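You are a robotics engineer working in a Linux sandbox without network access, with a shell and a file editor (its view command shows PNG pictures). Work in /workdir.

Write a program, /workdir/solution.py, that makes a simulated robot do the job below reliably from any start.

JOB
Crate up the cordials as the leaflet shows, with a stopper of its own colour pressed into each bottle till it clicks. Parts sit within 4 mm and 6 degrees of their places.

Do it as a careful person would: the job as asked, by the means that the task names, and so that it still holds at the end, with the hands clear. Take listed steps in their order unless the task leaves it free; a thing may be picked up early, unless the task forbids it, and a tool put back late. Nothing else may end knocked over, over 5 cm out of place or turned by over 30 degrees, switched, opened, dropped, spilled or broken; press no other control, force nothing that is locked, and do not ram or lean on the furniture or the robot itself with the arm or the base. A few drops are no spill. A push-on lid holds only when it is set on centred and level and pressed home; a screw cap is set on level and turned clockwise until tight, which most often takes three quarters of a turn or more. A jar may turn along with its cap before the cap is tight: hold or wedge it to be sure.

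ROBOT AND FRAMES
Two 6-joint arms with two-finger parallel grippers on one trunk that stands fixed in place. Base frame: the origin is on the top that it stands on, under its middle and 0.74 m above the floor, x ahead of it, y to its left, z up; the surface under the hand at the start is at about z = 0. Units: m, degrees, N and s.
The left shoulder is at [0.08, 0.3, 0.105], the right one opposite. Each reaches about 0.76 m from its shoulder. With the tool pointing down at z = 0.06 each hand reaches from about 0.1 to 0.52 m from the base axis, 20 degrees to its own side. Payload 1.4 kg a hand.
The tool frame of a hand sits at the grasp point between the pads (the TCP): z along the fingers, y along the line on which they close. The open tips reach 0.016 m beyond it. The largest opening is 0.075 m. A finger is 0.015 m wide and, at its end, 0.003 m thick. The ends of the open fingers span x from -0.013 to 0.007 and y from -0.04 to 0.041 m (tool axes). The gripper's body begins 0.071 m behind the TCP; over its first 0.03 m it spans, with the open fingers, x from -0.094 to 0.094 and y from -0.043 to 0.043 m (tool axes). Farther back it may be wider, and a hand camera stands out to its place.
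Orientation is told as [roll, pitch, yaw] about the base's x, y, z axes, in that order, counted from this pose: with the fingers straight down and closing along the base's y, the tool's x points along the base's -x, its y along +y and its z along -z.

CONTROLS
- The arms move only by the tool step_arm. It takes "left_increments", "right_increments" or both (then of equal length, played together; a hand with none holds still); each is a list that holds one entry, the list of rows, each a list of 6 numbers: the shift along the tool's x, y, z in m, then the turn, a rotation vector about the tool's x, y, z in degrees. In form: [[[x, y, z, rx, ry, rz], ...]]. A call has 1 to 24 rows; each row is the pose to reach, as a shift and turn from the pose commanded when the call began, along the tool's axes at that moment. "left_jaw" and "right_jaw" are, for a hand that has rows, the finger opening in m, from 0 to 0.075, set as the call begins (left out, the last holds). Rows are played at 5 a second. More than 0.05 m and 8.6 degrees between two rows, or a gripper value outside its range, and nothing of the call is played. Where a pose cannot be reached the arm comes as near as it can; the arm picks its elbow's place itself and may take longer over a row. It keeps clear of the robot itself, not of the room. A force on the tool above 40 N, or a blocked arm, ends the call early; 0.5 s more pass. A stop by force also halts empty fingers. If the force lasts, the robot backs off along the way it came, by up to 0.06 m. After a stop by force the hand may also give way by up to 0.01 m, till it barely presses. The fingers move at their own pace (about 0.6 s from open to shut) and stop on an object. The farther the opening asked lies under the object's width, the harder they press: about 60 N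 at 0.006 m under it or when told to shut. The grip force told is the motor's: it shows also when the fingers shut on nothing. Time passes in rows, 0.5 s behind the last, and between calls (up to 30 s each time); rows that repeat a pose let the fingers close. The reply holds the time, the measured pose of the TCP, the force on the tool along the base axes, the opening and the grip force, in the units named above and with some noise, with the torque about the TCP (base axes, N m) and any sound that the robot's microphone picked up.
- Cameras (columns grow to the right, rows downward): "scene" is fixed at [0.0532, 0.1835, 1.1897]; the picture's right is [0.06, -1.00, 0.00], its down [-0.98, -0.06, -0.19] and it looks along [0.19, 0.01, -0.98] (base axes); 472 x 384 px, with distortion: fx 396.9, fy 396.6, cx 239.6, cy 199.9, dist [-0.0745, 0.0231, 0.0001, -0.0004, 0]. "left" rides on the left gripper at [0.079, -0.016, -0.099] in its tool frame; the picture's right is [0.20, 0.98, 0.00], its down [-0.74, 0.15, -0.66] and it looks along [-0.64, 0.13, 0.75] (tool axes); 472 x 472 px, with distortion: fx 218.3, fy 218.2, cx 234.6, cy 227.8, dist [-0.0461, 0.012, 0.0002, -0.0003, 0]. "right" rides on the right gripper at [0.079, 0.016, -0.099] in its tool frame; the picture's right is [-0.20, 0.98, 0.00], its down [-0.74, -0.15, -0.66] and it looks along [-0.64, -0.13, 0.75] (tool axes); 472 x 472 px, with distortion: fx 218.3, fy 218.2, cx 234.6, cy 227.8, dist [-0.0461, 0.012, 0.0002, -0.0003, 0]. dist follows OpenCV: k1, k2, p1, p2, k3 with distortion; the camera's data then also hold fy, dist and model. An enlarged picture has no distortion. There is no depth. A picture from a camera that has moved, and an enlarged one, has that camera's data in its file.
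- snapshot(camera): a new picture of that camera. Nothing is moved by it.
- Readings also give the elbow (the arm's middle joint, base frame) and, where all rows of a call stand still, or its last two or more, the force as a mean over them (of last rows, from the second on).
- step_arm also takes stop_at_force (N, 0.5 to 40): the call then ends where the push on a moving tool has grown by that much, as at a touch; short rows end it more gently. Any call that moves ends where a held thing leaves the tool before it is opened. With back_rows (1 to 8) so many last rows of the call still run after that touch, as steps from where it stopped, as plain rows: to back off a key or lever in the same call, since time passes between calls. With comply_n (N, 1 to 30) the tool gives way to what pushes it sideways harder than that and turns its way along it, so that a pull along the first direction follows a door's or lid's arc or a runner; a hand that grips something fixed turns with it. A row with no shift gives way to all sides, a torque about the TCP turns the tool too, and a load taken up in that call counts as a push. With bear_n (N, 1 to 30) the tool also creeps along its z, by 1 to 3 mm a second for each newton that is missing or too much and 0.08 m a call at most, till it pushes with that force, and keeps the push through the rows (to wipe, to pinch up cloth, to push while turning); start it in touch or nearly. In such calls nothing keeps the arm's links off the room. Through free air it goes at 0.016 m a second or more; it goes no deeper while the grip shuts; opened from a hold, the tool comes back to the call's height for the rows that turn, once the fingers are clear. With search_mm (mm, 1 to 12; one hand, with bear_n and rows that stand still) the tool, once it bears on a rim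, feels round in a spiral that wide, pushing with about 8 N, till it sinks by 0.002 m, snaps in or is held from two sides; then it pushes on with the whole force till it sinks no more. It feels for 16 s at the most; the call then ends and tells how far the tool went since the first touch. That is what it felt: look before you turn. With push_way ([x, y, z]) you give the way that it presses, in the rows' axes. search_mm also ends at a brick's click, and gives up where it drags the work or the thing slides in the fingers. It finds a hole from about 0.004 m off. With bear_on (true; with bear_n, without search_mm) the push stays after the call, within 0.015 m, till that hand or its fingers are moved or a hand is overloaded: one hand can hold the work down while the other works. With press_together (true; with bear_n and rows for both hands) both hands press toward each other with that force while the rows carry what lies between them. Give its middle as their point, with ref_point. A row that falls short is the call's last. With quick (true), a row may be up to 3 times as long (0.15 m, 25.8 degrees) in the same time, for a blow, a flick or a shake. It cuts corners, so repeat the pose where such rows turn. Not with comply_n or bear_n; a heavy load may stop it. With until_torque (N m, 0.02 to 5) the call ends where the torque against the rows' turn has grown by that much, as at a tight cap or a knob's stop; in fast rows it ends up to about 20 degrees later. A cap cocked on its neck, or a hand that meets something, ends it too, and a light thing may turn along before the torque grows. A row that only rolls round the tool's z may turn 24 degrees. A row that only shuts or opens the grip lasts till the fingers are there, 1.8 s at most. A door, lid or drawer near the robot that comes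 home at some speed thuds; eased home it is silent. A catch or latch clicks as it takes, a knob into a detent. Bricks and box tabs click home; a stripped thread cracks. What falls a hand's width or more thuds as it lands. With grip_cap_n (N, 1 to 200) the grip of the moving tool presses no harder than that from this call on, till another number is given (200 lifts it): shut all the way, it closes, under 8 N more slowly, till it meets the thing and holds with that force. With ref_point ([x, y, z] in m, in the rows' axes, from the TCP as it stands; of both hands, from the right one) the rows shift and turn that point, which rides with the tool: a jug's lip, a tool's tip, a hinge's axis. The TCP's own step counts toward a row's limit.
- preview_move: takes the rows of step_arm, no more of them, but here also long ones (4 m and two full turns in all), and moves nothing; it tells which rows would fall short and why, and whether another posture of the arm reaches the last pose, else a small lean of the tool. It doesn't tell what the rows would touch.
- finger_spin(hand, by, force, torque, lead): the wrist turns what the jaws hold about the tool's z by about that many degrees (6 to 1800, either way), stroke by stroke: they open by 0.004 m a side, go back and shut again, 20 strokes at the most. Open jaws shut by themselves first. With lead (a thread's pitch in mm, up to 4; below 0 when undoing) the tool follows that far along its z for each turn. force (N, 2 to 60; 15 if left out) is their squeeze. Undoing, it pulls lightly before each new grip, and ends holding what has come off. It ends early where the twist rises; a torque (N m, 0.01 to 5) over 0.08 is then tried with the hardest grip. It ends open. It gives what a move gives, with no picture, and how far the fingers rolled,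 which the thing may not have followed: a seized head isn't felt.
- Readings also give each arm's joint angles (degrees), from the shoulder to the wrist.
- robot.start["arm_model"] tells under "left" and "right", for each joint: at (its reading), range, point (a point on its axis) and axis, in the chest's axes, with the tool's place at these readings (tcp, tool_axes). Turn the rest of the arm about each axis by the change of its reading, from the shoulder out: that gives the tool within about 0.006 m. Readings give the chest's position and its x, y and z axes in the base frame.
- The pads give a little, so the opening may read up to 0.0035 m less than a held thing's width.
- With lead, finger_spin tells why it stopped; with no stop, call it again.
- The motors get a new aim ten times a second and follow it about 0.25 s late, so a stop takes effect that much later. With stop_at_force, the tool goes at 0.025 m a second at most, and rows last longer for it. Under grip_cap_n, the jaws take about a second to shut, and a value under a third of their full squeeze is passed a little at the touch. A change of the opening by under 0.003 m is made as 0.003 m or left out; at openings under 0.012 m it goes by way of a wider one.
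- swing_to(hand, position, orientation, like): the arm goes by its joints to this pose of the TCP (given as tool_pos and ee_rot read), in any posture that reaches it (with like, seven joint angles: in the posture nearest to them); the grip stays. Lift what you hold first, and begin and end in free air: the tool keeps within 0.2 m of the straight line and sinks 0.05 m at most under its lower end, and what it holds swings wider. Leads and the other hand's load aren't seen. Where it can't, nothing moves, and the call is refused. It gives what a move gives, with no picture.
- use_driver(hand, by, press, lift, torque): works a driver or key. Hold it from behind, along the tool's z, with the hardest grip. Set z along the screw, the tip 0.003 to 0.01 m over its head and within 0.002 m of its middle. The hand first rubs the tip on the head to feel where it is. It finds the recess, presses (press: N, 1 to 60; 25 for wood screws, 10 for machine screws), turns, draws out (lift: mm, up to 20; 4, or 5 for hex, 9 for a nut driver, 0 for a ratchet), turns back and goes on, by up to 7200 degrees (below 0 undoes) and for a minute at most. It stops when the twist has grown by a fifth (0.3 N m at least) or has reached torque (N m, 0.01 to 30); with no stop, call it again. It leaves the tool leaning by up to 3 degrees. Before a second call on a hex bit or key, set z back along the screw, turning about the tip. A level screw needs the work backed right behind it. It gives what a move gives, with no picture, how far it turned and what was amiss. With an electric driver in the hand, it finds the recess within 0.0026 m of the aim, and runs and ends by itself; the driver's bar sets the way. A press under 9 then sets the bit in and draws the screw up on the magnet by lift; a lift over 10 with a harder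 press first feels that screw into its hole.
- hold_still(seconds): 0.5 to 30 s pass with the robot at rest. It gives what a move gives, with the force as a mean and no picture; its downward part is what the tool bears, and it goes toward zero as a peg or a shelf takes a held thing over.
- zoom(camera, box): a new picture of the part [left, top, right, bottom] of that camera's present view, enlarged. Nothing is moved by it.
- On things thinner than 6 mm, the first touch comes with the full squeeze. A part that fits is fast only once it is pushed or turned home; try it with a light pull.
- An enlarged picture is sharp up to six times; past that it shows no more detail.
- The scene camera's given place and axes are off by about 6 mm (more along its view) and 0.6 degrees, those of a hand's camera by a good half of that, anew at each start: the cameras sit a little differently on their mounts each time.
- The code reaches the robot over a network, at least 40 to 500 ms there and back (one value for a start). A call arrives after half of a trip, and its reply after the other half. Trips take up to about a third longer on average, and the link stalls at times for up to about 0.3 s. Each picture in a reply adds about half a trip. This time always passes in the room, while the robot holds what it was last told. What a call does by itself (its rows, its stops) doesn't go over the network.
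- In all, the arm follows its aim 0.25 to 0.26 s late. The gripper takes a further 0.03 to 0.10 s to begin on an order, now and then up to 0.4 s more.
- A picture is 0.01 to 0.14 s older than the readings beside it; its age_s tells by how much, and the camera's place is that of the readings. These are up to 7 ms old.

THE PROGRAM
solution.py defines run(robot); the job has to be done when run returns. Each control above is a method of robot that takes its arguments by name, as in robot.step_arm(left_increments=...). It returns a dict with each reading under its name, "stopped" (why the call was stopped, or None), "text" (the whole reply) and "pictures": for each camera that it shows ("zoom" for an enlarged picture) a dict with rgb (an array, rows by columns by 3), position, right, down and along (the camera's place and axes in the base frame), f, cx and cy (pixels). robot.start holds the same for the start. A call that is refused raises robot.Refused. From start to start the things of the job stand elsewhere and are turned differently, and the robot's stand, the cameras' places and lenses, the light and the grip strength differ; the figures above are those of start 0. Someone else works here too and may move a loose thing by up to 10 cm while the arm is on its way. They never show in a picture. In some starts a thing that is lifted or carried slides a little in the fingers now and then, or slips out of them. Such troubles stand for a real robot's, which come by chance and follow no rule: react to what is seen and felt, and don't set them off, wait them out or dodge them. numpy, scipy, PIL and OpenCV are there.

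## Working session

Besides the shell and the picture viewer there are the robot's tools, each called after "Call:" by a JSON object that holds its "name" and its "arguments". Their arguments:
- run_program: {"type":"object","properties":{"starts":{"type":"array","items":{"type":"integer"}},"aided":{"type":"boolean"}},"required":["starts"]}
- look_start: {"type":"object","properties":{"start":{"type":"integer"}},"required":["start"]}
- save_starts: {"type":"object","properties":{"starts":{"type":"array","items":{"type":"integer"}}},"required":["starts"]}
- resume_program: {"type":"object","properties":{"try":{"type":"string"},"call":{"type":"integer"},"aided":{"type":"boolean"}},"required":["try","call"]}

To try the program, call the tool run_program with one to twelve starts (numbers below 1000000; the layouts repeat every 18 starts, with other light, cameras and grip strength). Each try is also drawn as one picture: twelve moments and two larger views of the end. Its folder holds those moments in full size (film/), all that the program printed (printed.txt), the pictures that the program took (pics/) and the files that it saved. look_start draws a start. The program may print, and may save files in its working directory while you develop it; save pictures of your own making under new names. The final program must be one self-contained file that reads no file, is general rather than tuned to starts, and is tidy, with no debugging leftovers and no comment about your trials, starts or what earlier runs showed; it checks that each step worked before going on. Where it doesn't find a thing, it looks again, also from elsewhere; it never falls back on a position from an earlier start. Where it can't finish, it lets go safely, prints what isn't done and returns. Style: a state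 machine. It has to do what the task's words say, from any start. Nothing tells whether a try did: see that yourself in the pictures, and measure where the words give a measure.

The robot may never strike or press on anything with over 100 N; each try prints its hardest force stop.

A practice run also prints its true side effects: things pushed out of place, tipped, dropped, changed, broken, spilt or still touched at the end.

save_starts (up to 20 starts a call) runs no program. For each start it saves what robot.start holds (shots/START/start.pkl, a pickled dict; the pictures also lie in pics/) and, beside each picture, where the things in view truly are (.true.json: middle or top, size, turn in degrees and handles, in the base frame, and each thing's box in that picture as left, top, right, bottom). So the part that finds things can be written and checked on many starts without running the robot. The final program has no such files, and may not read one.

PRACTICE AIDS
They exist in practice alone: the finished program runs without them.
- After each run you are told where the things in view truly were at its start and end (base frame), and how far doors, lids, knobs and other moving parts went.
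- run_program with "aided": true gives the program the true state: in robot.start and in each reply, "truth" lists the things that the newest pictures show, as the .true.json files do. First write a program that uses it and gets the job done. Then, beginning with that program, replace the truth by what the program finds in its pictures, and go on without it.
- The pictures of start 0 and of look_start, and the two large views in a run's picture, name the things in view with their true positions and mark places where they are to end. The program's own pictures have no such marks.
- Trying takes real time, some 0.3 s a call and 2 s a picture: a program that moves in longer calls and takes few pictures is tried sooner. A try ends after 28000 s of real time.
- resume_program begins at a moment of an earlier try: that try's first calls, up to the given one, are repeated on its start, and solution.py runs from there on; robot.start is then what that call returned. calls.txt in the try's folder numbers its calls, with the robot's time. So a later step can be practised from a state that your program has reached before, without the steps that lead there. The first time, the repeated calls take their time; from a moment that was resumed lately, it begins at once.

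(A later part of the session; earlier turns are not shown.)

Call:
{"name": "run_program", "arguments": {"starts": [1000,1001,1002,1003,1004,1005,1006,1007,1008,1009,1010,1011]}}

```text
start 1000: the program ran to its end; ended at 1630 s after 973 calls; force stops 0; side effects: none; picture: runs/044_start1000/film.png
truly, at the start (base frame, m): cordial crate middle [0.365, 0.013, 0.037], turned -77.0 degrees; long divider middle [0.47, 0.29, 0.055], turned -70.0 degrees; short divider middle [0.376, 0.257, 0.055], turned -70.0 degrees; short divider middle [0.423, 0.274, 0.055], turned -70.0 degrees; plum cordial bottle middle [0.394, -0.242, 0.083], turned -8.0 degrees; apple cordial bottle middle [0.195, -0.207, 0.083], turned 33.0 degrees; rhubarb cordial bottle middle [0.58, -0.191, 0.083], turned 44.0 degrees; rhubarb cordial bottle middle [0.548, -0.28, 0.083], turned 84.0 degrees; apple cordial bottle middle [0.555, -0.103, 0.083], turned -150.0 degrees; plum cordial bottle middle [0.326, -0.374, 0.083], turned -40.0 degrees; purple stopper middle [0.241, -0.392, 0.015], turned 38.0 degrees; yellow stopper middle [0.21, 0.294, 0.015], turned -162.0 degrees; pink stopper middle [0.356, -0.127, 0.015], turned -91.0 degrees; pink stopper middle [0.158, 0.018, 0.015], turned -15.0 degrees; yellow stopper middle [0.285, -0.216, 0.015], turned 22.0 degrees; purple stopper middle [0.2, 0.22, 0.015], turned 21.0 degrees
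truly, at the end (base frame, m): cordial crate middle [0.365, 0.013, 0.037], turned -77.0 degrees; long divider middle [0.365, 0.013, 0.051], turned -77.0 degrees; short divider middle [0.372, -0.017, 0.051], turned 10.0 degrees; short divider middle [0.359, 0.041, 0.051], turned 13.0 degrees; plum cordial bottle middle [0.379, 0.077, 0.091], turned 15.0 degrees; apple cordial bottle middle [0.393, 0.02, 0.091], turned 76.0 degrees; rhubarb cordial bottle middle [0.325, 0.064, 0.091], turned 49.0 degrees; rhubarb cordial bottle middle [0.408, -0.039, 0.091], turned 105.0 degrees; apple cordial bottle middle [0.337, 0.007, 0.091], turned -137.0 degrees; plum cordial bottle middle [0.348, -0.051, 0.091], turned 23.0 degrees; purple stopper middle [0.348, -0.051, 0.174], turned -111.0 degrees; yellow stopper middle [0.393, 0.02, 0.174], turned 161.0 degrees; pink stopper middle [0.408, -0.039, 0.174], turned -159.0 degrees; pink stopper middle [0.325, 0.064, 0.174], turned 21.0 degrees; yellow stopper middle [0.337, 0.007, 0.174], turned 55.0 degrees; purple stopper middle [0.379, 0.077, 0.174], turned 7.0 degrees
Trouble: the rhubarb bottle does not sit right.
Trouble: the rhubarb bottle does not sit right.
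Trouble: the apple bottle does not sit right.
Trouble: the plum stopper is not where it was.
The crate is packed and all bottles are stoppered.

start 1001: the program ran to its end; ended at 1473 s after 745 calls; force stops 0; side effects: none; picture: runs/044_start1001/film.png
truly, at the start (base frame, m): cordial crate middle [0.398, 0.111, 0.037], turned -163.0 degrees; long divider middle [0.427, 0.33, 0.055], turned -104.0 degrees; short divider middle [0.33, 0.354, 0.055], turned -104.0 degrees; short divider middle [0.379, 0.342, 0.055], turned -104.0 degrees; plum cordial bottle middle [0.315, -0.198, 0.083], turned -136.0 degrees; apple cordial bottle middle [0.567, -0.269, 0.083], turned -46.0 degrees; rhubarb cordial bottle middle [0.4, -0.295, 0.083], turned 163.0 degrees; rhubarb cordial bottle middle [0.161, -0.066, 0.083], turned -50.0 degrees; apple cordial bottle middle [0.335, -0.1, 0.083], turned 65.0 degrees; plum cordial bottle middle [0.537, -0.077, 0.083], turned -50.0 degrees; purple stopper middle [0.31, -0.283, 0.015], turned -179.0 degrees; yellow stopper middle [0.165, 0.169, 0.015], turned -39.0 degrees; pink stopper middle [0.458, -0.039, 0.015], turned -67.0 degrees; pink stopper middle [0.139, 0.11, 0.015], turned 27.0 degrees; yellow stopper middle [0.236, -0.186, 0.015], turned 81.0 degrees; purple stopper middle [0.498, 0.332, 0.015], turned -93.0 degrees
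truly, at the end (base frame, m): cordial crate middle [0.399, 0.111, 0.037], turned -163.0 degrees; long divider middle [0.399, 0.111, 0.051], turned -163.0 degrees; short divider middle [0.371, 0.103, 0.051], turned 105.0 degrees; short divider middle [0.427, 0.12, 0.051], turned 105.0 degrees; plum cordial bottle middle [0.462, 0.098, 0.091], turned -100.0 degrees; apple cordial bottle middle [0.407, 0.085, 0.091], turned 0.0 degrees; rhubarb cordial bottle middle [0.351, 0.064, 0.091], turned -141.0 degrees; rhubarb cordial bottle middle [0.448, 0.156, 0.091], turned -23.0 degrees; apple cordial bottle middle [0.39, 0.139, 0.091], turned 81.0 degrees; plum cordial bottle middle [0.336, 0.124, 0.091], turned -33.0 degrees; purple stopper middle [0.336, 0.124, 0.174], turned -103.0 degrees; yellow stopper middle [0.407, 0.085, 0.174], turned 26.0 degrees; pink stopper middle [0.448, 0.156, 0.174], turned -81.0 degrees; pink stopper middle [0.351, 0.064, 0.174], turned 23.0 degrees; yellow stopper middle [0.39, 0.139, 0.174], turned 116.0 degrees; purple stopper middle [0.462, 0.098, 0.174], turned -117.0 degrees
The crate is packed and all bottles are stoppered.

start 1002: the program ran to its end; ended at 1459 s after 833 calls; force stops 0; side effects: none; picture: runs/044_start1002/film.png
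truly, at the start (base frame, m): cordial crate middle [0.377, -0.225, 0.037], turned -87.0 degrees; long divider middle [0.354, 0.048, 0.055], turned -125.0 degrees; short divider middle [0.272, 0.105, 0.055], turned -125.0 degrees; short divider middle [0.313, 0.076, 0.055], turned -125.0 degrees; plum cordial bottle middle [0.144, -0.551, 0.083], turned 117.0 degrees; apple cordial bottle middle [0.478, -0.523, 0.083], turned -128.0 degrees; rhubarb cordial bottle middle [0.369, -0.527, 0.083], turned 140.0 degrees; rhubarb cordial bottle middle [0.522, -0.408, 0.083], turned 143.0 degrees; apple cordial bottle middle [0.322, -0.405, 0.083], turned -10.0 degrees; plum cordial bottle middle [0.531, -0.231, 0.083], turned 128.0 degrees; purple stopper middle [0.251, -0.441, 0.015], turned 114.0 degrees; yellow stopper middle [0.503, -0.317, 0.015], turned 138.0 degrees; pink stopper middle [0.188, -0.157, 0.015], turned 124.0 degrees; pink stopper middle [0.375, -0.628, 0.015], turned -93.0 degrees; yellow stopper middle [0.148, -0.47, 0.015], turned 63.0 degrees; purple stopper middle [0.285, -0.178, 0.013], turned 30.0 degrees
truly, at the end (base frame, m): cordial crate middle [0.378, -0.189, 0.037], turned -87.0 degrees; long divider middle [0.379, -0.189, 0.051], turned -87.0 degrees; short divider middle [0.38, -0.218, 0.051], turned -177.0 degrees; short divider middle [0.377, -0.16, 0.051], turned -177.0 degrees; plum cordial bottle middle [0.405, -0.129, 0.091], turned -159.0 degrees; apple cordial bottle middle [0.349, -0.189, 0.091], turned -55.0 degrees; rhubarb cordial bottle middle [0.346, -0.131, 0.091], turned -167.0 degrees; rhubarb cordial bottle middle [0.41, -0.245, 0.091], turned -164.0 degrees; apple cordial bottle middle [0.409, -0.186, 0.091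], turned 63.0 degrees; plum cordial bottle middle [0.352, -0.249, 0.091], turned 131.0 degrees; purple stopper middle [0.405, -0.129, 0.174], turned -171.0 degrees; yellow stopper middle [0.409, -0.186, 0.174], turned 102.0 degrees; pink stopper middle [0.41, -0.245, 0.174], turned 117.0 degrees; pink stopper middle [0.346, -0.131, 0.174], turned -32.0 degrees; yellow stopper middle [0.349, -0.189, 0.174], turned 167.0 degrees; purple stopper middle [0.352, -0.249, 0.174], turned 24.0 degrees
The crate is packed and all bottles are stoppered.

start 1003: the program ran to its end; ended at 1573 s after 843 calls; force stops 0; side effects: none; picture: runs/044_start1003/film.png
truly, at the start (base frame, m): cordial crate middle [0.397, -0.134, 0.037], turned -146.0 degrees; long divider middle [0.47, 0.193, 0.055], turned -75.0 degrees; short divider middle [0.374, 0.166, 0.055], turned -75.0 degrees; short divider middle [0.422, 0.18, 0.055], turned -75.0 degrees; plum cordial bottle middle [0.213, -0.38, 0.083], turned -65.0 degrees; apple cordial bottle middle [0.328, -0.516, 0.083], turned 115.0 degrees; rhubarb cordial bottle middle [0.465, -0.421, 0.083], turned -74.0 degrees; rhubarb cordial bottle middle [0.125, -0.168, 0.083], turned -145.0 degrees; apple cordial bottle middle [0.377, -0.309, 0.083], turned 171.0 degrees; plum cordial bottle middle [0.608, -0.272, 0.083], turned -121.0 degrees; purple stopper middle [0.315, 0.018, 0.015], turned 169.0 degrees; yellow stopper middle [0.2, 0.007, 0.015], turned 91.0 degrees; pink stopper middle [0.194, -0.151, 0.015], turned -12.0 degrees; pink stopper middle [0.269, 0.12, 0.015], turned -132.0 degrees; yellow stopper middle [0.177, -0.04, 0.015], turned 90.0 degrees; purple stopper middle [0.411,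 0.022, 0.015], turned -61.0 degrees
truly, at the end (base frame, m): cordial crate middle [0.399, -0.1, 0.037], turned -168.0 degrees; long divider middle [0.4, -0.1, 0.051], turned 12.0 degrees; short divider middle [0.429, -0.094, 0.051], turned -80.0 degrees; short divider middle [0.371, -0.106, 0.051], turned -79.0 degrees; plum cordial bottle middle [0.461, -0.118, 0.091], turned -4.0 degrees; apple cordial bottle middle [0.394, -0.073, 0.091], turned 136.0 degrees; rhubarb cordial bottle middle [0.348, -0.139, 0.091], turned -22.0 degrees; rhubarb cordial bottle middle [0.452, -0.06, 0.091], turned -103.0 degrees; apple cordial bottle middle [0.406, -0.127, 0.091], turned -158.0 degrees; plum cordial bottle middle [0.337, -0.084, 0.091], turned -36.0 degrees; purple stopper middle [0.461, -0.118, 0.174], turned -159.0 degrees; yellow stopper middle [0.394, -0.073, 0.174], turned 143.0 degrees; pink stopper middle [0.348, -0.139, 0.174], turned 9.0 degrees; pink stopper middle [0.452, -0.06, 0.174], turned -140.0 degrees; yellow stopper middle [0.406, -0.127, 0.174], turned 50.0 degrees; purple stopper middle [0.337, -0.084, 0.174], turned -28.0 degrees
Trouble: the apple bottle does not sit right.
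Trouble: the plum bottle does not sit right.
The crate is packed and all bottles are stoppered.

start 1004: the program ran to its end; ended at 1507 s after 798 calls; force stops 0; side effects: none; picture: runs/044_start1004/film.png
truly, at the start (base frame, m): cordial crate middle [0.405, 0.014, 0.037], turned -92.0 degrees; long divider middle [0.44, 0.246, 0.055], turned -89.0 degrees; short divider middle [0.34, 0.245, 0.055], turned -89.0 degrees; short divider middle [0.39, 0.246, 0.055], turned -89.0 degrees; plum cordial bottle middle [0.177, -0.204, 0.083], turned -68.0 degrees; apple cordial bottle middle [0.375, -0.356, 0.083], turned 107.0 degrees; rhubarb cordial bottle middle [0.338, -0.185, 0.083], turned -89.0 degrees; rhubarb cordial bottle middle [0.24, -0.395, 0.083], turned 51.0 degrees; apple cordial bottle middle [0.142, -0.092, 0.083], turned -77.0 degrees; plum cordial bottle middle [0.552, -0.075, 0.083], turned 117.0 degrees; purple stopper middle [0.155, 0.086, 0.015], turned -143.0 degrees; yellow stopper middle [0.547, 0.023, 0.015], turned 52.0 degrees; pink stopper middle [0.23, 0.248, 0.015], turned -120.0 degrees; pink stopper middle [0.549, -0.168, 0.015], turned 145.0 degrees; yellow stopper middle [0.294, 0.067, 0.015], turned 106.0 degrees; purple stopper middle [0.277, 0.152, 0.013], turned 87.0 degrees
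truly, at the end (base frame, m): cordial crate middle [0.405, 0.014, 0.037], turned -92.0 degrees; long divider middle [0.404, 0.015, 0.051], turned -92.0 degrees; short divider middle [0.406, 0.044, 0.051], turned -3.0 degrees; short divider middle [0.403, -0.015, 0.051], turned -3.0 degrees; plum cordial bottle middle [0.437, 0.073, 0.091], turned -40.0 degrees; apple cordial bottle middle [0.375, 0.016, 0.091], turned 175.0 degrees; rhubarb cordial bottle middle [0.378, 0.074, 0.091], turned -71.0 degrees; rhubarb cordial bottle middle [0.431, -0.047, 0.091], turned 109.0 degrees; apple cordial bottle middle [0.432, 0.014, 0.091], turned -39.0 degrees; plum cordial bottle middle [0.372, -0.045, 0.091], turned 135.0 degrees; purple stopper middle [0.437, 0.073, 0.174], turned -135.0 degrees; yellow stopper middle [0.375, 0.016, 0.174], turned 89.0 degrees; pink stopper middle [0.378, 0.074, 0.174], turned 177.0 degrees; pink stopper middle [0.431, -0.047, 0.174], turned 163.0 degrees; yellow stopper middle [0.432, 0.014, 0.174], turned 75.0 degrees; purple stopper middle [0.372, -0.045, 0.174], turned 116.0 degrees
The crate is packed and all bottles are stoppered.

start 1005: the program ran to its end; ended at 1424 s after 850 calls; force stops 0; side effects: none; picture: runs/044_start1005/film.png
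truly, at the start (base frame, m): cordial crate middle [0.359, -0.06, 0.037], turned -82.0 degrees; long divider middle [0.373, 0.167, 0.055], turned -93.0 degrees; short divider middle [0.273, 0.173, 0.055], turned -93.0 degrees; short divider middle [0.323, 0.17, 0.055], turned -93.0 degrees; plum cordial bottle middle [0.171, -0.433, 0.083], turned 121.0 degrees; apple cordial bottle middle [0.513, -0.332, 0.083], turned -147.0 degrees; rhubarb cordial bottle middle [0.463, -0.231, 0.083], turned 102.0 degrees; rhubarb cordial bottle middle [0.292, -0.49, 0.083], turned 29.0 degrees; apple cordial bottle middle [0.354, -0.293, 0.083], turned -166.0 degrees; plum cordial bottle middle [0.518, -0.147, 0.083], turned 113.0 degrees; purple stopper middle [0.535, -0.243, 0.015], turned 35.0 degrees; yellow stopper middle [0.439, 0.126, 0.015], turned 170.0 degrees; pink stopper middle [0.245, -0.074, 0.015], turned 80.0 degrees; purple stopper middle [0.445, 0.076, 0.015], turned -92.0 degrees; divider rack middle [0.323, 0.17, 0.013], turned -93.0 degrees; leaflet middle [0.61, 0.173, 0.133], turned -93.0 degrees
truly, at the end (base frame, m): cordial crate middle [0.36, -0.06, 0.037], turned -81.0 degrees; long divider middle [0.359, -0.06, 0.051], turned -81.0 degrees; short divider middle [0.363, -0.089, 0.051], turned -171.0 degrees; short divider middle [0.355, -0.03, 0.051], turned -171.0 degrees; plum cordial bottle middle [0.378, 0.003, 0.091], turned -149.0 degrees; apple cordial bottle middle [0.39, -0.055, 0.091], turned -99.0 degrees; rhubarb cordial bottle middle [0.396, -0.114, 0.091], turned 151.0 degrees; rhubarb cordial bottle middle [0.321, -0.006, 0.091], turned 109.0 degrees; apple cordial bottle middle [0.329, -0.065, 0.091], turned -108.0 degrees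; plum cordial bottle middle [0.341, -0.122, 0.091], turned 152.0 degrees; purple stopper middle [0.341, -0.122, 0.174], turned 64.0 degrees; yellow stopper middle [0.39, -0.055, 0.174], turned 141.0 degrees; pink stopper middle [0.321, -0.006, 0.174], turned 162.0 degrees; pink stopper middle [0.396, -0.114, 0.174], turned 100.0 degrees; yellow stopper middle [0.329, -0.065, 0.174], turned 78.0 degrees; purple stopper middle [0.378, 0.003, 0.174], turned -31.0 degrees
The apple bottle has slid in the fingers and is taken anew.
The crate is packed and all bottles are stoppered.

start 1006: the program ran to its end; ended at 1685 s after 990 calls; force stops 0; side effects: none; picture: runs/044_start1006/film.png
truly, at the start (base frame, m): cordial crate middle [0.348, -0.156, 0.037], turned -91.0 degrees; long divider middle [0.49, 0.081, 0.055], turned -89.0 degrees; short divider middle [0.39, 0.08, 0.055], turned -89.0 degrees; short divider middle [0.44, 0.081, 0.055], turned -89.0 degrees; plum cordial bottle middle [0.2, -0.527, 0.083], turned -155.0 degrees; apple cordial bottle middle [0.283, -0.632, 0.083], turned 47.0 degrees; rhubarb cordial bottle middle [0.552, -0.377, 0.083], turned 152.0 degrees; rhubarb cordial bottle middle [0.288, -0.463, 0.083], turned -87.0 degrees; apple cordial bottle middle [0.163, -0.183, 0.083], turned -141.0 degrees; plum cordial bottle middle [0.441, -0.548, 0.083], turned -114.0 degrees; purple stopper middle [0.375, -0.348, 0.015], turned 79.0 degrees; yellow stopper middle [0.33, 0.121, 0.015], turned 51.0 degrees; pink stopper middle [0.315, -0.338, 0.015], turned 25.0 degrees; pink stopper middle [0.379, -0.438, 0.015], turned -29.0 degrees; yellow stopper middle [0.346, -0.544, 0.015], turned -57.0 degrees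; purple stopper middle [0.481, -0.225, 0.015], turned -57.0 degrees
truly, at the end (base frame, m): cordial crate middle [0.35, -0.135, 0.037], turned -91.0 degrees; long divider middle [0.35, -0.135, 0.051], turned -91.0 degrees; short divider middle [0.35, -0.164, 0.051], turned 178.0 degrees; short divider middle [0.35, -0.106, 0.051], turned -2.0 degrees; plum cordial bottle middle [0.378, -0.077, 0.091], turned -55.0 degrees; apple cordial bottle middle [0.322, -0.135, 0.091], turned 158.0 degrees; rhubarb cordial bottle middle [0.321, -0.077, 0.091], turned -168.0 degrees; rhubarb cordial bottle middle [0.378, -0.193, 0.091], turned 6.0 degrees; apple cordial bottle middle [0.38, -0.134, 0.091], turned -132.0 degrees; plum cordial bottle middle [0.321, -0.193, 0.091], turned -41.0 degrees; purple stopper middle [0.378, -0.077, 0.174], turned 128.0 degrees; yellow stopper middle [0.38, -0.134, 0.174], turned 31.0 degrees; pink stopper middle [0.378, -0.193, 0.174], turned 64.0 degrees; pink stopper middle [0.321, -0.077, 0.174], turned -94.0 degrees; yellow stopper middle [0.322, -0.135, 0.174], turned 35.0 degrees; purple stopper middle [0.321, -0.193, 0.174], turned -116.0 degrees
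Trouble: the rhubarb stopper is not where it was.
Trouble: the rhubarb stopper is not seen in the fingers.
Trouble: the rhubarb stopper is not seen in the fingers.
Trouble: the rhubarb stopper is not seen in the fingers.
The crate is packed and all bottles are stoppered.

start 1007: the program ran to its end; ended at 1521 s after 872 calls; force stops 0; side effects: none; picture: runs/044_start1007/film.png
truly, at the start (base frame, m): cordial crate middle [0.567, -0.205, 0.037], turned -59.0 degrees; long divider middle [0.351, 0.169, 0.055], turned -121.0 degrees; short divider middle [0.266, 0.221, 0.055], turned -121.0 degrees; short divider middle [0.308, 0.195, 0.055], turned -121.0 degrees; plum cordial bottle middle [0.178, -0.484, 0.083], turned 178.0 degrees; apple cordial bottle middle [0.439, -0.427, 0.083], turned -68.0 degrees; rhubarb cordial bottle middle [0.202, -0.411, 0.083], turned -9.0 degrees; rhubarb cordial bottle middle [0.319, -0.097, 0.083], turned 49.0 degrees; apple cordial bottle middle [0.34, -0.452, 0.083], turned 116.0 degrees; plum cordial bottle middle [0.165, -0.22, 0.083], turned 111.0 degrees; purple stopper middle [0.38, -0.261, 0.015], turned 145.0 degrees; yellow stopper middle [0.157, -0.043, 0.015], turned 24.0 degrees; pink stopper middle [0.405, -0.074, 0.015], turned 74.0 degrees; pink stopper middle [0.351, -0.353, 0.015], turned -63.0 degrees; yellow stopper middle [0.202, 0.026, 0.013], turned -72.0 degrees; purple stopper middle [0.407, -0.158, 0.015], turned 171.0 degrees
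truly, at the end (base frame, m): cordial crate middle [0.532, -0.205, 0.037], turned -37.0 degrees; long divider middle [0.532, -0.206, 0.051], turned 143.0 degrees; short divider middle [0.556, -0.223, 0.051], turned -126.0 degrees; short divider middle [0.509, -0.188, 0.051], turned -128.0 degrees; plum cordial bottle middle [0.561, -0.265, 0.091], turned -79.0 degrees; apple cordial bottle middle [0.515, -0.229, 0.091], turned -34.0 degrees; rhubarb cordial bottle middle [0.469, -0.194, 0.091], turned 53.0 degrees; rhubarb cordial bottle middle [0.595, -0.218, 0.091], turned 30.0 degrees; apple cordial bottle middle [0.548, -0.182, 0.091], turned 148.0 degrees; plum cordial bottle middle [0.501, -0.147, 0.091], turned 93.0 degrees; purple stopper middle [0.501, -0.147, 0.174], turned 138.0 degrees; yellow stopper middle [0.548, -0.182, 0.174], turned -104.0 degrees; pink stopper middle [0.469, -0.194, 0.174], turned 55.0 degrees; pink stopper middle [0.595, -0.218, 0.174], turned -52.0 degrees; yellow stopper middle [0.515, -0.229, 0.174], turned 122.0 degrees; purple stopper middle [0.561, -0.265, 0.174], turned -133.0 degrees
Trouble: the apple stopper is not between the fingers.
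Trouble: the apple stopper is not where it was.
The crate is packed and all bottles are stoppered.

start 1008: the program ran to its end; ended at 1454 s after 841 calls; force stops 0; side effects: none; picture: runs/044_start1008/film.png
truly, at the start (base frame, m): cordial crate middle [0.383, 0.271, 0.037], turned 179.0 degrees; long divider middle [0.428, 0.452, 0.055], turned -93.0 degrees; short divider middle [0.328, 0.458, 0.055], turned -93.0 degrees; short divider middle [0.378, 0.455, 0.055], turned -93.0 degrees; plum cordial bottle middle [0.214, -0.163, 0.083], turned -20.0 degrees; apple cordial bottle middle [0.1, 0.021, 0.083], turned -135.0 degrees; rhubarb cordial bottle middle [0.593, -0.038, 0.083], turned 143.0 degrees; rhubarb cordial bottle middle [0.47, 0.134, 0.083], turned 7.0 degrees; apple cordial bottle middle [0.272, -0.002, 0.083], turned -7.0 degrees; plum cordial bottle middle [0.392, -0.018, 0.083], turned -65.0 degrees; purple stopper middle [0.453, -0.163, 0.015], turned 54.0 degrees; yellow stopper middle [0.577, 0.251, 0.015], turned 136.0 degrees; pink stopper middle [0.201, -0.06, 0.015], turned 162.0 degrees; pink stopper middle [0.393, 0.102, 0.015], turned 147.0 degrees; yellow stopper middle [0.488, 0.398, 0.015], turned 92.0 degrees; purple stopper middle [0.163, 0.24, 0.015], turned -171.0 degrees
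truly, at the end (base frame, m): cordial crate middle [0.383, 0.244, 0.037], turned 180.0 degrees; long divider middle [0.384, 0.244, 0.051], turned 180.0 degrees; short divider middle [0.413, 0.244, 0.051], turned 89.0 degrees; short divider middle [0.354, 0.243, 0.051], turned 90.0 degrees; plum cordial bottle middle [0.323, 0.273, 0.091], turned 8.0 degrees; apple cordial bottle middle [0.383, 0.214, 0.091], turned -66.0 degrees; rhubarb cordial bottle middle [0.443, 0.272, 0.091], turned 123.0 degrees; rhubarb cordial bottle middle [0.325, 0.214, 0.091], turned 16.0 degrees; apple cordial bottle middle [0.384, 0.272, 0.091], turned 3.0 degrees; plum cordial bottle middle [0.442, 0.215, 0.091], turned -36.0 degrees; purple stopper middle [0.323, 0.273, 0.174], turned 62.0 degrees; yellow stopper middle [0.384, 0.272, 0.174], turned 158.0 degrees; pink stopper middle [0.325, 0.214, 0.174], turned -145.0 degrees; pink stopper middle [0.443, 0.272, 0.174], turned 146.0 degrees; yellow stopper middle [0.383, 0.214, 0.174], turned 60.0 degrees; purple stopper middle [0.442, 0.215, 0.174], turned 117.0 degrees
The crate is packed and all bottles are stoppered.

start 1009: the program ran to its end; ended at 1869 s after 931 calls; force stops 0; side effects: none; picture: runs/044_start1009/film.png
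truly, at the start (base frame, m): cordial crate middle [0.56, 0.034, 0.037], turned -166.0 degrees; long divider middle [0.406, 0.42, 0.055], turned -65.0 degrees; short divider middle [0.316, 0.378, 0.055], turned -65.0 degrees; short divider middle [0.361, 0.399, 0.055], turned -65.0 degrees; plum cordial bottle middle [0.263, -0.191, 0.083], turned -106.0 degrees; apple cordial bottle middle [0.568, -0.125, 0.083], turned 112.0 degrees; rhubarb cordial bottle middle [0.362, -0.265, 0.083], turned -24.0 degrees; apple cordial bottle middle [0.131, -0.028, 0.083], turned -126.0 degrees; plum cordial bottle middle [0.481, -0.148, 0.083], turned 63.0 degrees; purple stopper middle [0.16, -0.277, 0.015], turned 21.0 degrees; yellow stopper middle [0.346, 0.221, 0.015], turned -139.0 degrees; pink stopper middle [0.129, 0.055, 0.015], turned 87.0 degrees; pink stopper middle [0.346, -0.083, 0.015], turned -52.0 degrees; yellow stopper middle [0.343, 0.165, 0.015], turned -177.0 degrees; purple stopper middle [0.391, 0.157, 0.015], turned 84.0 degrees; divider rack middle [0.361, 0.399, 0.013], turned -65.0 degrees
truly, at the end (base frame, m): cordial crate middle [0.541, 0.057, 0.037], turned -143.0 degrees; long divider middle [0.542, 0.057, 0.051], turned 37.0 degrees; short divider middle [0.518, 0.039, 0.051], turned -53.0 degrees; short divider middle [0.565, 0.075, 0.051], turned -53.0 degrees; plum cordial bottle middle [0.476, 0.044, 0.091], turned -39.0 degrees; apple cordial bottle middle [0.559, 0.034, 0.091], turned 130.0 degrees; rhubarb cordial bottle middle [0.513, -0.001, 0.091], turned 2.0 degrees; rhubarb cordial bottle middle [0.57, 0.115, 0.091], turned -32.0 degrees; apple cordial bottle middle [0.524, 0.079, 0.091], turned -56.0 degrees; plum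 cordial bottle middle [0.607, 0.068, 0.091], turned 88.0 degrees; purple stopper middle [0.607, 0.068, 0.174], turned 127.0 degrees; yellow stopper middle [0.524, 0.079, 0.174], turned -122.0 degrees; pink stopper middle [0.513, -0.001, 0.174], turned 45.0 degrees; pink stopper middle [0.57, 0.115, 0.174], turned 5.0 degrees; yellow stopper middle [0.559, 0.034, 0.174], turned -179.0 degrees; purple stopper middle [0.476, 0.044, 0.174], turned 70.0 degrees
Trouble: the left arm was stopped.
The crate is packed and all bottles are stoppered.

start 1010: the program ran to its end; ended at 1671 s after 821 calls; force stops 0; side effects: none; picture: runs/044_start1010/film.png
truly, at the start (base frame, m): cordial crate middle [0.388, -0.073, 0.037], turned 99.0 degrees; long divider middle [0.439, 0.304, 0.055], turned -70.0 degrees; short divider middle [0.345, 0.269, 0.055], turned -70.0 degrees; short divider middle [0.392, 0.287, 0.055], turned -70.0 degrees; plum cordial bottle middle [0.346, -0.46, 0.083], turned 76.0 degrees; apple cordial bottle middle [0.576, -0.144, 0.083], turned -29.0 degrees; rhubarb cordial bottle middle [0.351, -0.255, 0.083], turned -6.0 degrees; rhubarb cordial bottle middle [0.25, -0.198, 0.026], turned 115.0 degrees; apple cordial bottle middle [0.448, -0.277, 0.083], turned -99.0 degrees; plum cordial bottle middle [0.141, -0.114, 0.083], turned 48.0 degrees; purple stopper middle [0.447, 0.088, 0.015], turned -89.0 degrees; yellow stopper middle [0.38, 0.087, 0.015], turned -172.0 degrees; pink stopper middle [0.57, 0.044, 0.015], turned 38.0 degrees; pink stopper middle [0.325, 0.082, 0.015], turned 136.0 degrees; yellow stopper middle [0.185, -0.017, 0.015], turned 134.0 degrees; purple stopper middle [0.13, 0.105,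 0.015], turned 98.0 degrees
truly, at the end (base frame, m): cordial crate middle [0.388, -0.073, 0.037], turned 99.0 degrees; long divider middle [0.388, -0.074, 0.051], turned -81.0 degrees; short divider middle [0.393, -0.103, 0.051], turned 9.0 degrees; short divider middle [0.383, -0.044, 0.051], turned 8.0 degrees; plum cordial bottle middle [0.408, -0.01, 0.091], turned 145.0 degrees; apple cordial bottle middle [0.416, -0.068, 0.091], turned 9.0 degrees; rhubarb cordial bottle middle [0.426, -0.126, 0.091], turned 43.0 degrees; rhubarb cordial bottle middle [0.348, -0.02, 0.091], turned -154.0 degrees; apple cordial bottle middle [0.358, -0.078, 0.091], turned -50.0 degrees; plum cordial bottle middle [0.367, -0.137, 0.091], turned 37.0 degrees; purple stopper middle [0.408, -0.01, 0.174], turned -79.0 degrees; yellow stopper middle [0.358, -0.078, 0.174], turned -163.0 degrees; pink stopper middle [0.426, -0.126, 0.174], turned 7.0 degrees; pink stopper middle [0.348, -0.02, 0.174], turned 134.0 degrees; yellow stopper middle [0.416, -0.068, 0.174], turned 131.0 degrees; purple stopper middle [0.367, -0.137, 0.174], turned 66.0 degrees
The crate is packed and all bottles are stoppered.

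start 1011: the program ran to its end; ended at 2042 s after 933 calls; force stops 0; side effects: none; picture: runs/044_start1011/film.png
truly, at the start (base frame, m): cordial crate middle [0.401, 0.018, 0.037], turned -92.0 degrees; long divider middle [0.379, 0.263, 0.055], turned -99.0 degrees; short divider middle [0.28, 0.278, 0.055], turned -99.0 degrees; short divider middle [0.329, 0.271, 0.055], turned -99.0 degrees; plum cordial bottle middle [0.246, -0.396, 0.083], turned 153.0 degrees; apple cordial bottle middle [0.548, -0.347, 0.083], turned -73.0 degrees; rhubarb cordial bottle middle [0.334, -0.351, 0.083], turned -154.0 degrees; rhubarb cordial bottle middle [0.561, -0.081, 0.083], turned -121.0 degrees; apple cordial bottle middle [0.111, -0.151, 0.083], turned 9.0 degrees; plum cordial bottle middle [0.621, -0.218, 0.083], turned 95.0 degrees; purple stopper middle [0.186, 0.221, 0.015], turned -78.0 degrees; yellow stopper middle [0.203, 0.017, 0.015], turned 98.0 degrees; pink stopper middle [0.424, -0.195, 0.015], turned -91.0 degrees; pink stopper middle [0.331, -0.257, 0.015], turned 17.0 degrees; yellow stopper middle [0.151, 0.053, 0.015], turned -19.0 degrees; purple stopper middle [0.459, 0.205, 0.015], turned 99.0 degrees
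truly, at the end (base frame, m): cordial crate middle [0.401, 0.018, 0.037], turned -92.0 degrees; long divider middle [0.401, 0.017, 0.051], turned 88.0 degrees; short divider middle [0.402, 0.046, 0.051], turned 177.0 degrees; short divider middle [0.4, -0.012, 0.051], turned 178.0 degrees; plum cordial bottle middle [0.369, -0.042, 0.091], turned -150.0 degrees; apple cordial bottle middle [0.37, 0.02, 0.091], turned -5.0 degrees; rhubarb cordial bottle middle [0.426, -0.042, 0.091], turned -105.0 degrees; rhubarb cordial bottle middle [0.374, 0.077, 0.091], turned -84.0 degrees; apple cordial bottle middle [0.43, 0.015, 0.091], turned 37.0 degrees; plum cordial bottle middle [0.432, 0.077, 0.091], turned 151.0 degrees; purple stopper middle [0.369, -0.042, 0.174], turned -110.0 degrees; yellow stopper middle [0.37, 0.02, 0.174], turned -11.0 degrees; pink stopper middle [0.374, 0.077, 0.174], turned 148.0 degrees; pink stopper middle [0.426, -0.042, 0.174], turned 45.0 degrees; yellow stopper middle [0.43, 0.015, 0.174], turned -50.0 degrees; purple stopper middle [0.432, 0.077, 0.174], turned 76.0 degrees
Trouble: the rhubarb stopper is not between the fingers.
The crate is packed and all bottles are stoppered.
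```

```bash
cd /workdir && md5sum solution.py tmp/final_044.py && wc -l solution.py && ls runs | tail -15 && ls runs/044_start1009 && cat > tmp/check044.py <<'EOF'
import numpy as np
D = {
1000:((365,13,-77),[(379,77),(348,-51)],[(393,20),(337,7)],[(325,64),(408,-39)]),
1001:((399,111,-163),[(462,98),(336,124)],[(407,85),(390,139)],[(351,64),(448,156)]),
1002:((378,-189,-87),[(405,-129),(352,-249)],[(349,-189),(409,-186)],[(346,-131),(410,-245)]),
1003:((399,-100,-168),[(461,-118),(337,-84)],[(394,-73),(406,-127)],[(348,-139),(452,-60)]),
1004:((405,14,-92),[(437,73),(372,-45)],[(375,16),(432,14)],[(378,74),(431,-47)]),
1005:((360,-60,-81),[(378,3),(341,-122)],[(390,-55),(329,-65)],[(396,-114),(321,-6)]),
1006:((350,-135,-91),[(378,-77),(321,-193)],[(322,-135),(380,-134)],[(321,-77),(378,-193)]),
1007:((532,-205,-37),[(561,-265),(501,-147)],[(515,-229),(548,-182)],[(469,-194),(595,-218)]),
1008:((383,244,180),[(323,273),(442,215)],[(383,214),(384,272)],[(443,272),(325,214)]),
1009:((541,57,-143),[(476,44),(607,68)],[(559,34),(524,79)],[(513,-1),(570,115)]),
1010:((388,-73,99),[(408,-10),(367,-137)],[(416,-68),(358,-78)],[(426,-126),(348,-20)]),
1011:((401,18,-92),[(369,-42),(432,77)],[(370,20),(430,15)],[(426,-42),(374,77)]),
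}
cells={'plum':[(-59,29.5),(59,-29.5)],'apple':[(0,29.5),(0,-29.5)],'rhub':[(59,29.5),(-59,-29.5)]}
for s,(c,p,a,r) in D.items():
    t=np.radians(c[2]); R=np.array([[np.cos(t),np.sin(t)],[-np.sin(t),np.cos(t)]])
    out=[]
    for n,L in (('plum',p),('apple',a),('rhub',r)):
        for q in L:
            l=R@(np.array(q)-c[:2])
            out.append(min(np.hypot(*(l-np.array(k))) for k in cells[n]))
    print(s,np.round(out,1),'max',round(max(out),1))
EOF
./py tmp/check044.py
```

```text
209d7d8449e31ec3b5266578bbfabd07  solution.py
209d7d8449e31ec3b5266578bbfabd07  tmp/final_044.py
2890 solution.py
043_start275
043_start276
043_start277
044_start1000
044_start1001
044_start1002
044_start1003
044_start1004
044_start1005
044_start1006
044_start1007
044_start1008
044_start1009
044_start1010
044_start1011
calls.txt
film
film.png
pics
printed.txt
solution.py
1000 [1.5 1.5 0.8 1.  2.  1.5] max 2.0
1001 [2.9 2.9 2.3 0.4 1.6 1.3] max 2.9
1002 [0.8 0.6 1.6 2.1 0.8 1.5] max 2.1
1003 [2.3 1.9 2.2 2.  2.2 1.8] max 2.3
1004 [1.2 1.8 1.1 2.7 0.4 1.7] max 2.7
1005 [1.9 1.3 0.9 1.9 2.4 0.7] max 2.4
1006 [2.6 1.6 1.6 1.6 1.6 1.6] max 2.6
1007 [1.  2.  0.9 1.8 2.1 2.1] max 2.1
1008 [1.1 0.5 0.5 1.8 1.8 1.1] max 1.8
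1009 [1.1 1.5 0.6 1.7 1.7 1.1] max 1.7
1010 [0.1 1.6 1.2 0.9 0.8 1.8] max 1.8
1011 [2.1 1.2 1.8 2.  2.4 1.1] max 2.4
```

```bash
cd /workdir && for s in 1009 1006; do echo "== $s"; cat runs/044_start$s/printed.txt; done; grep -n -i "stop" runs/044_start1009/calls.txt | head -20; head -5 runs/044_start1009/calls.txt; tail -3 runs/044_start1009/calls.txt
```

```text
== 1009
Trouble: the left arm was stopped.
The crate is packed and all bottles are stoppered.
== 1006
Trouble: the rhubarb stopper is not where it was.
Trouble: the rhubarb stopper is not seen in the fingers.
Trouble: the rhubarb stopper is not seen in the fingers.
Trouble: the rhubarb stopper is not seen in the fingers.
The crate is packed and all bottles are stoppered.
1 5.5 s step_arm
2 7.1 s step_arm
3 12.7 s step_arm
4 14.9 s step_arm
5 18.0 s step_arm
929 1865.3 s step_arm
930 1868.3 s step_arm
931 1868.7 s zoom
```

View /workdir/runs/044_start1009/film.png

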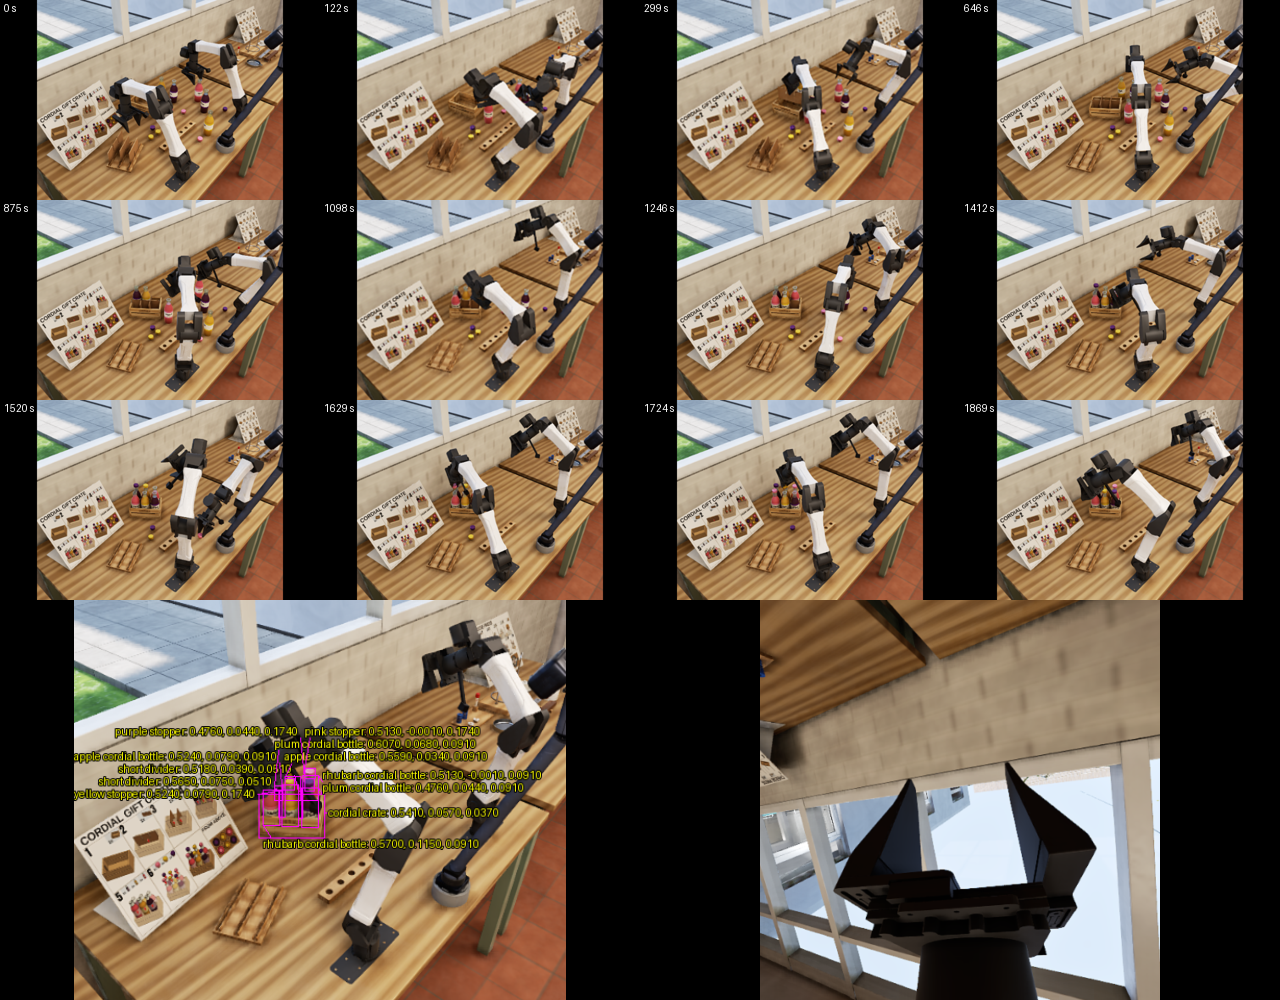

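```bash
cd /workdir && grep -n "was stopped" -B22 -A12 solution.py | head -150; ls runs/044_start1009/pics | wc -l; ls runs/044_start1009/pics | head -10; ls runs/044_start1009/film
```

```text
1191-        friction = self.FRICTION + self.FRICTION_PER_TORQUE * np.abs(self.torques(q))
1192-        return np.clip(q + self.sag(q) + self.bias + self.way * friction, LOWEST, HIGHEST)
1193-
1194-    def send(self, aims, jaw=None):
1195-        """Plays one row for each aim."""
1196-        while len(aims):
1197-            poses = inv(forward(self.nominal_foot, self.aim)) @ forward(self.nominal_foot, np.array(aims[:24]))
1198-            rows = [untwist(T) for T in poses]
1199-            count = next((k for k, row in enumerate(rows) if norm(row[3:]) > 2.4), len(rows))
1200-            rows = [[float(v) for v in np.r_[row[:3], row[3:] / DEG]] for row in rows[:count]]
1201-            grip = {} if jaw is None else {self.hand + "_jaw": float(jaw)}
1202-            for aim in aims[:count]:
1203-                rest = aims[count - 1] - aim
1204-                self.trail = np.where(np.abs(rest) > 1.5 * DEG, np.sign(rest), self.trail)
1205-            reply = self.rig.call("step_arm", **{self.hand + "_increments": [rows]}, **grip)
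1206-            self.aim, aims, jaw = aims[count - 1], aims[count:], None
1207-            if self.only_sags(str(reply["stopped"]), count):
1208-                reply = self.swing(self.aim)
1209-            if reply["stopped"] or "out of reach" in reply["text"]:
1210-                for arm in self.rig.arms.values():
1211-                    if arm is self or f"{arm.hand} hand" in str(reply["stopped"]):
1212-                        arm.regain()
1213:                raise Trouble(f"the {self.hand} arm was stopped")
1214-            if self.lost_load:
1215-                raise Trouble(f"the {self.load.name} has slipped out")
1216-
1217-    def only_sags(self, stop, last_row):
1218-        """Whether a stop is for the sag under a bottle's weight, which can pass for a block at the end of a call."""
1219-        laden = self.load is not None and self.load.kind == "bottle" and not self.lost_load
1220-        return laden and f"row {last_row} ({self.hand} hand): the arm was blocked" in stop
1221-
1222-    def swing(self, aim):
1223-        """Makes the aim known again after a stop, which has left it about where the arm is."""
1224-        self.aim = self.reading
1225-        T, like = forward(self.nominal_foot, aim), aim / DEG * READING_SIGN[self.hand] + READING_ZERO
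760
000_left.json
000_left.png
000_right.json
000_right.png
000_scene.json
000_scene.png
009_zoom.json
009_zoom.png
010_zoom.json
010_zoom.png
00_0s.png
01_122s.png
02_299s.png
03_646s.png
04_875s.png
05_1098s.png
06_1246s.png
07_1412s.png
08_1520s.png
09_1629s.png
10_1724s.png
11_1869s.png
```

```bash
cd /workdir && grep -v -E "step_arm|zoom" runs/044_start1009/calls.txt | head -30; grep -n "def regain" -A14 solution.py; grep -n "swing_to" solution.py
```

```text
15 31.6 s snapshot
17 37.5 s snapshot
19 43.8 s snapshot
22 50.1 s snapshot
25 58.3 s snapshot
28 66.5 s snapshot
31 73.8 s snapshot
34 83.0 s snapshot
36 88.9 s snapshot
39 96.9 s snapshot
41 101.8 s snapshot
43 106.8 s snapshot
46 115.7 s snapshot
49 123.5 s snapshot
67 178.3 s snapshot
68 178.8 s snapshot
96 254.1 s snapshot
97 254.6 s snapshot
107 270.4 s snapshot
111 284.0 s snapshot
147 372.6 s snapshot
148 373.1 s snapshot
150 376.8 s snapshot
153 381.0 s snapshot
159 396.1 s snapshot
162 399.4 s snapshot
167 407.7 s snapshot
174 448.5 s snapshot
175 449.0 s snapshot
187 468.3 s snapshot
1231:    def regain(self):
1232-        """After a stop, sends the arm to where it is."""
1233-        self.way, self.bias, self.push = np.zeros(6), np.zeros(6), 0.0
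1234-        self.swing(np.clip(self.reading + self.sag(self.reading) * (not self.lost_load), LOWEST, HIGHEST))
1235-
1236-    def follow(self, path, stride=0.035, jaw=None, learn=0.5, push=None):
1237-        """Goes along a path of true postures, gently at both ends, while the downward push changes to a new value."""
1238-        push = self.push if push is None else push
1239-        lengths = np.r_[0, np.cumsum(np.maximum(travel(np.diff(path, axis=0)), 1e-9))]
1240-        count = int(np.ceil(max(lengths[-1] / stride + 0.5, abs(push - self.push) / 3)))
1241-        shares = np.convolve(np.ones(count), [0.25, 0.5, 0.25]) if count > 1 else np.array([0.7, 0.3])
1242-        marks = np.unique(np.r_[np.cumsum(shares) / shares.sum() * lengths[-1], lengths[1:-1]])
1243-        postures = np.array([np.interp(marks, lengths, joint) for joint in np.transpose(path)]).T
1244-        aims, last = [], self.reading
1245-        for joints, self.push in zip(postures, np.interp(marks, lengths[[0, -1]], [self.push, push])):
1226:        reply = self.rig.call("swing_to", hand=self.hand, position=[float(v) for v in T[:3, 3]],
```

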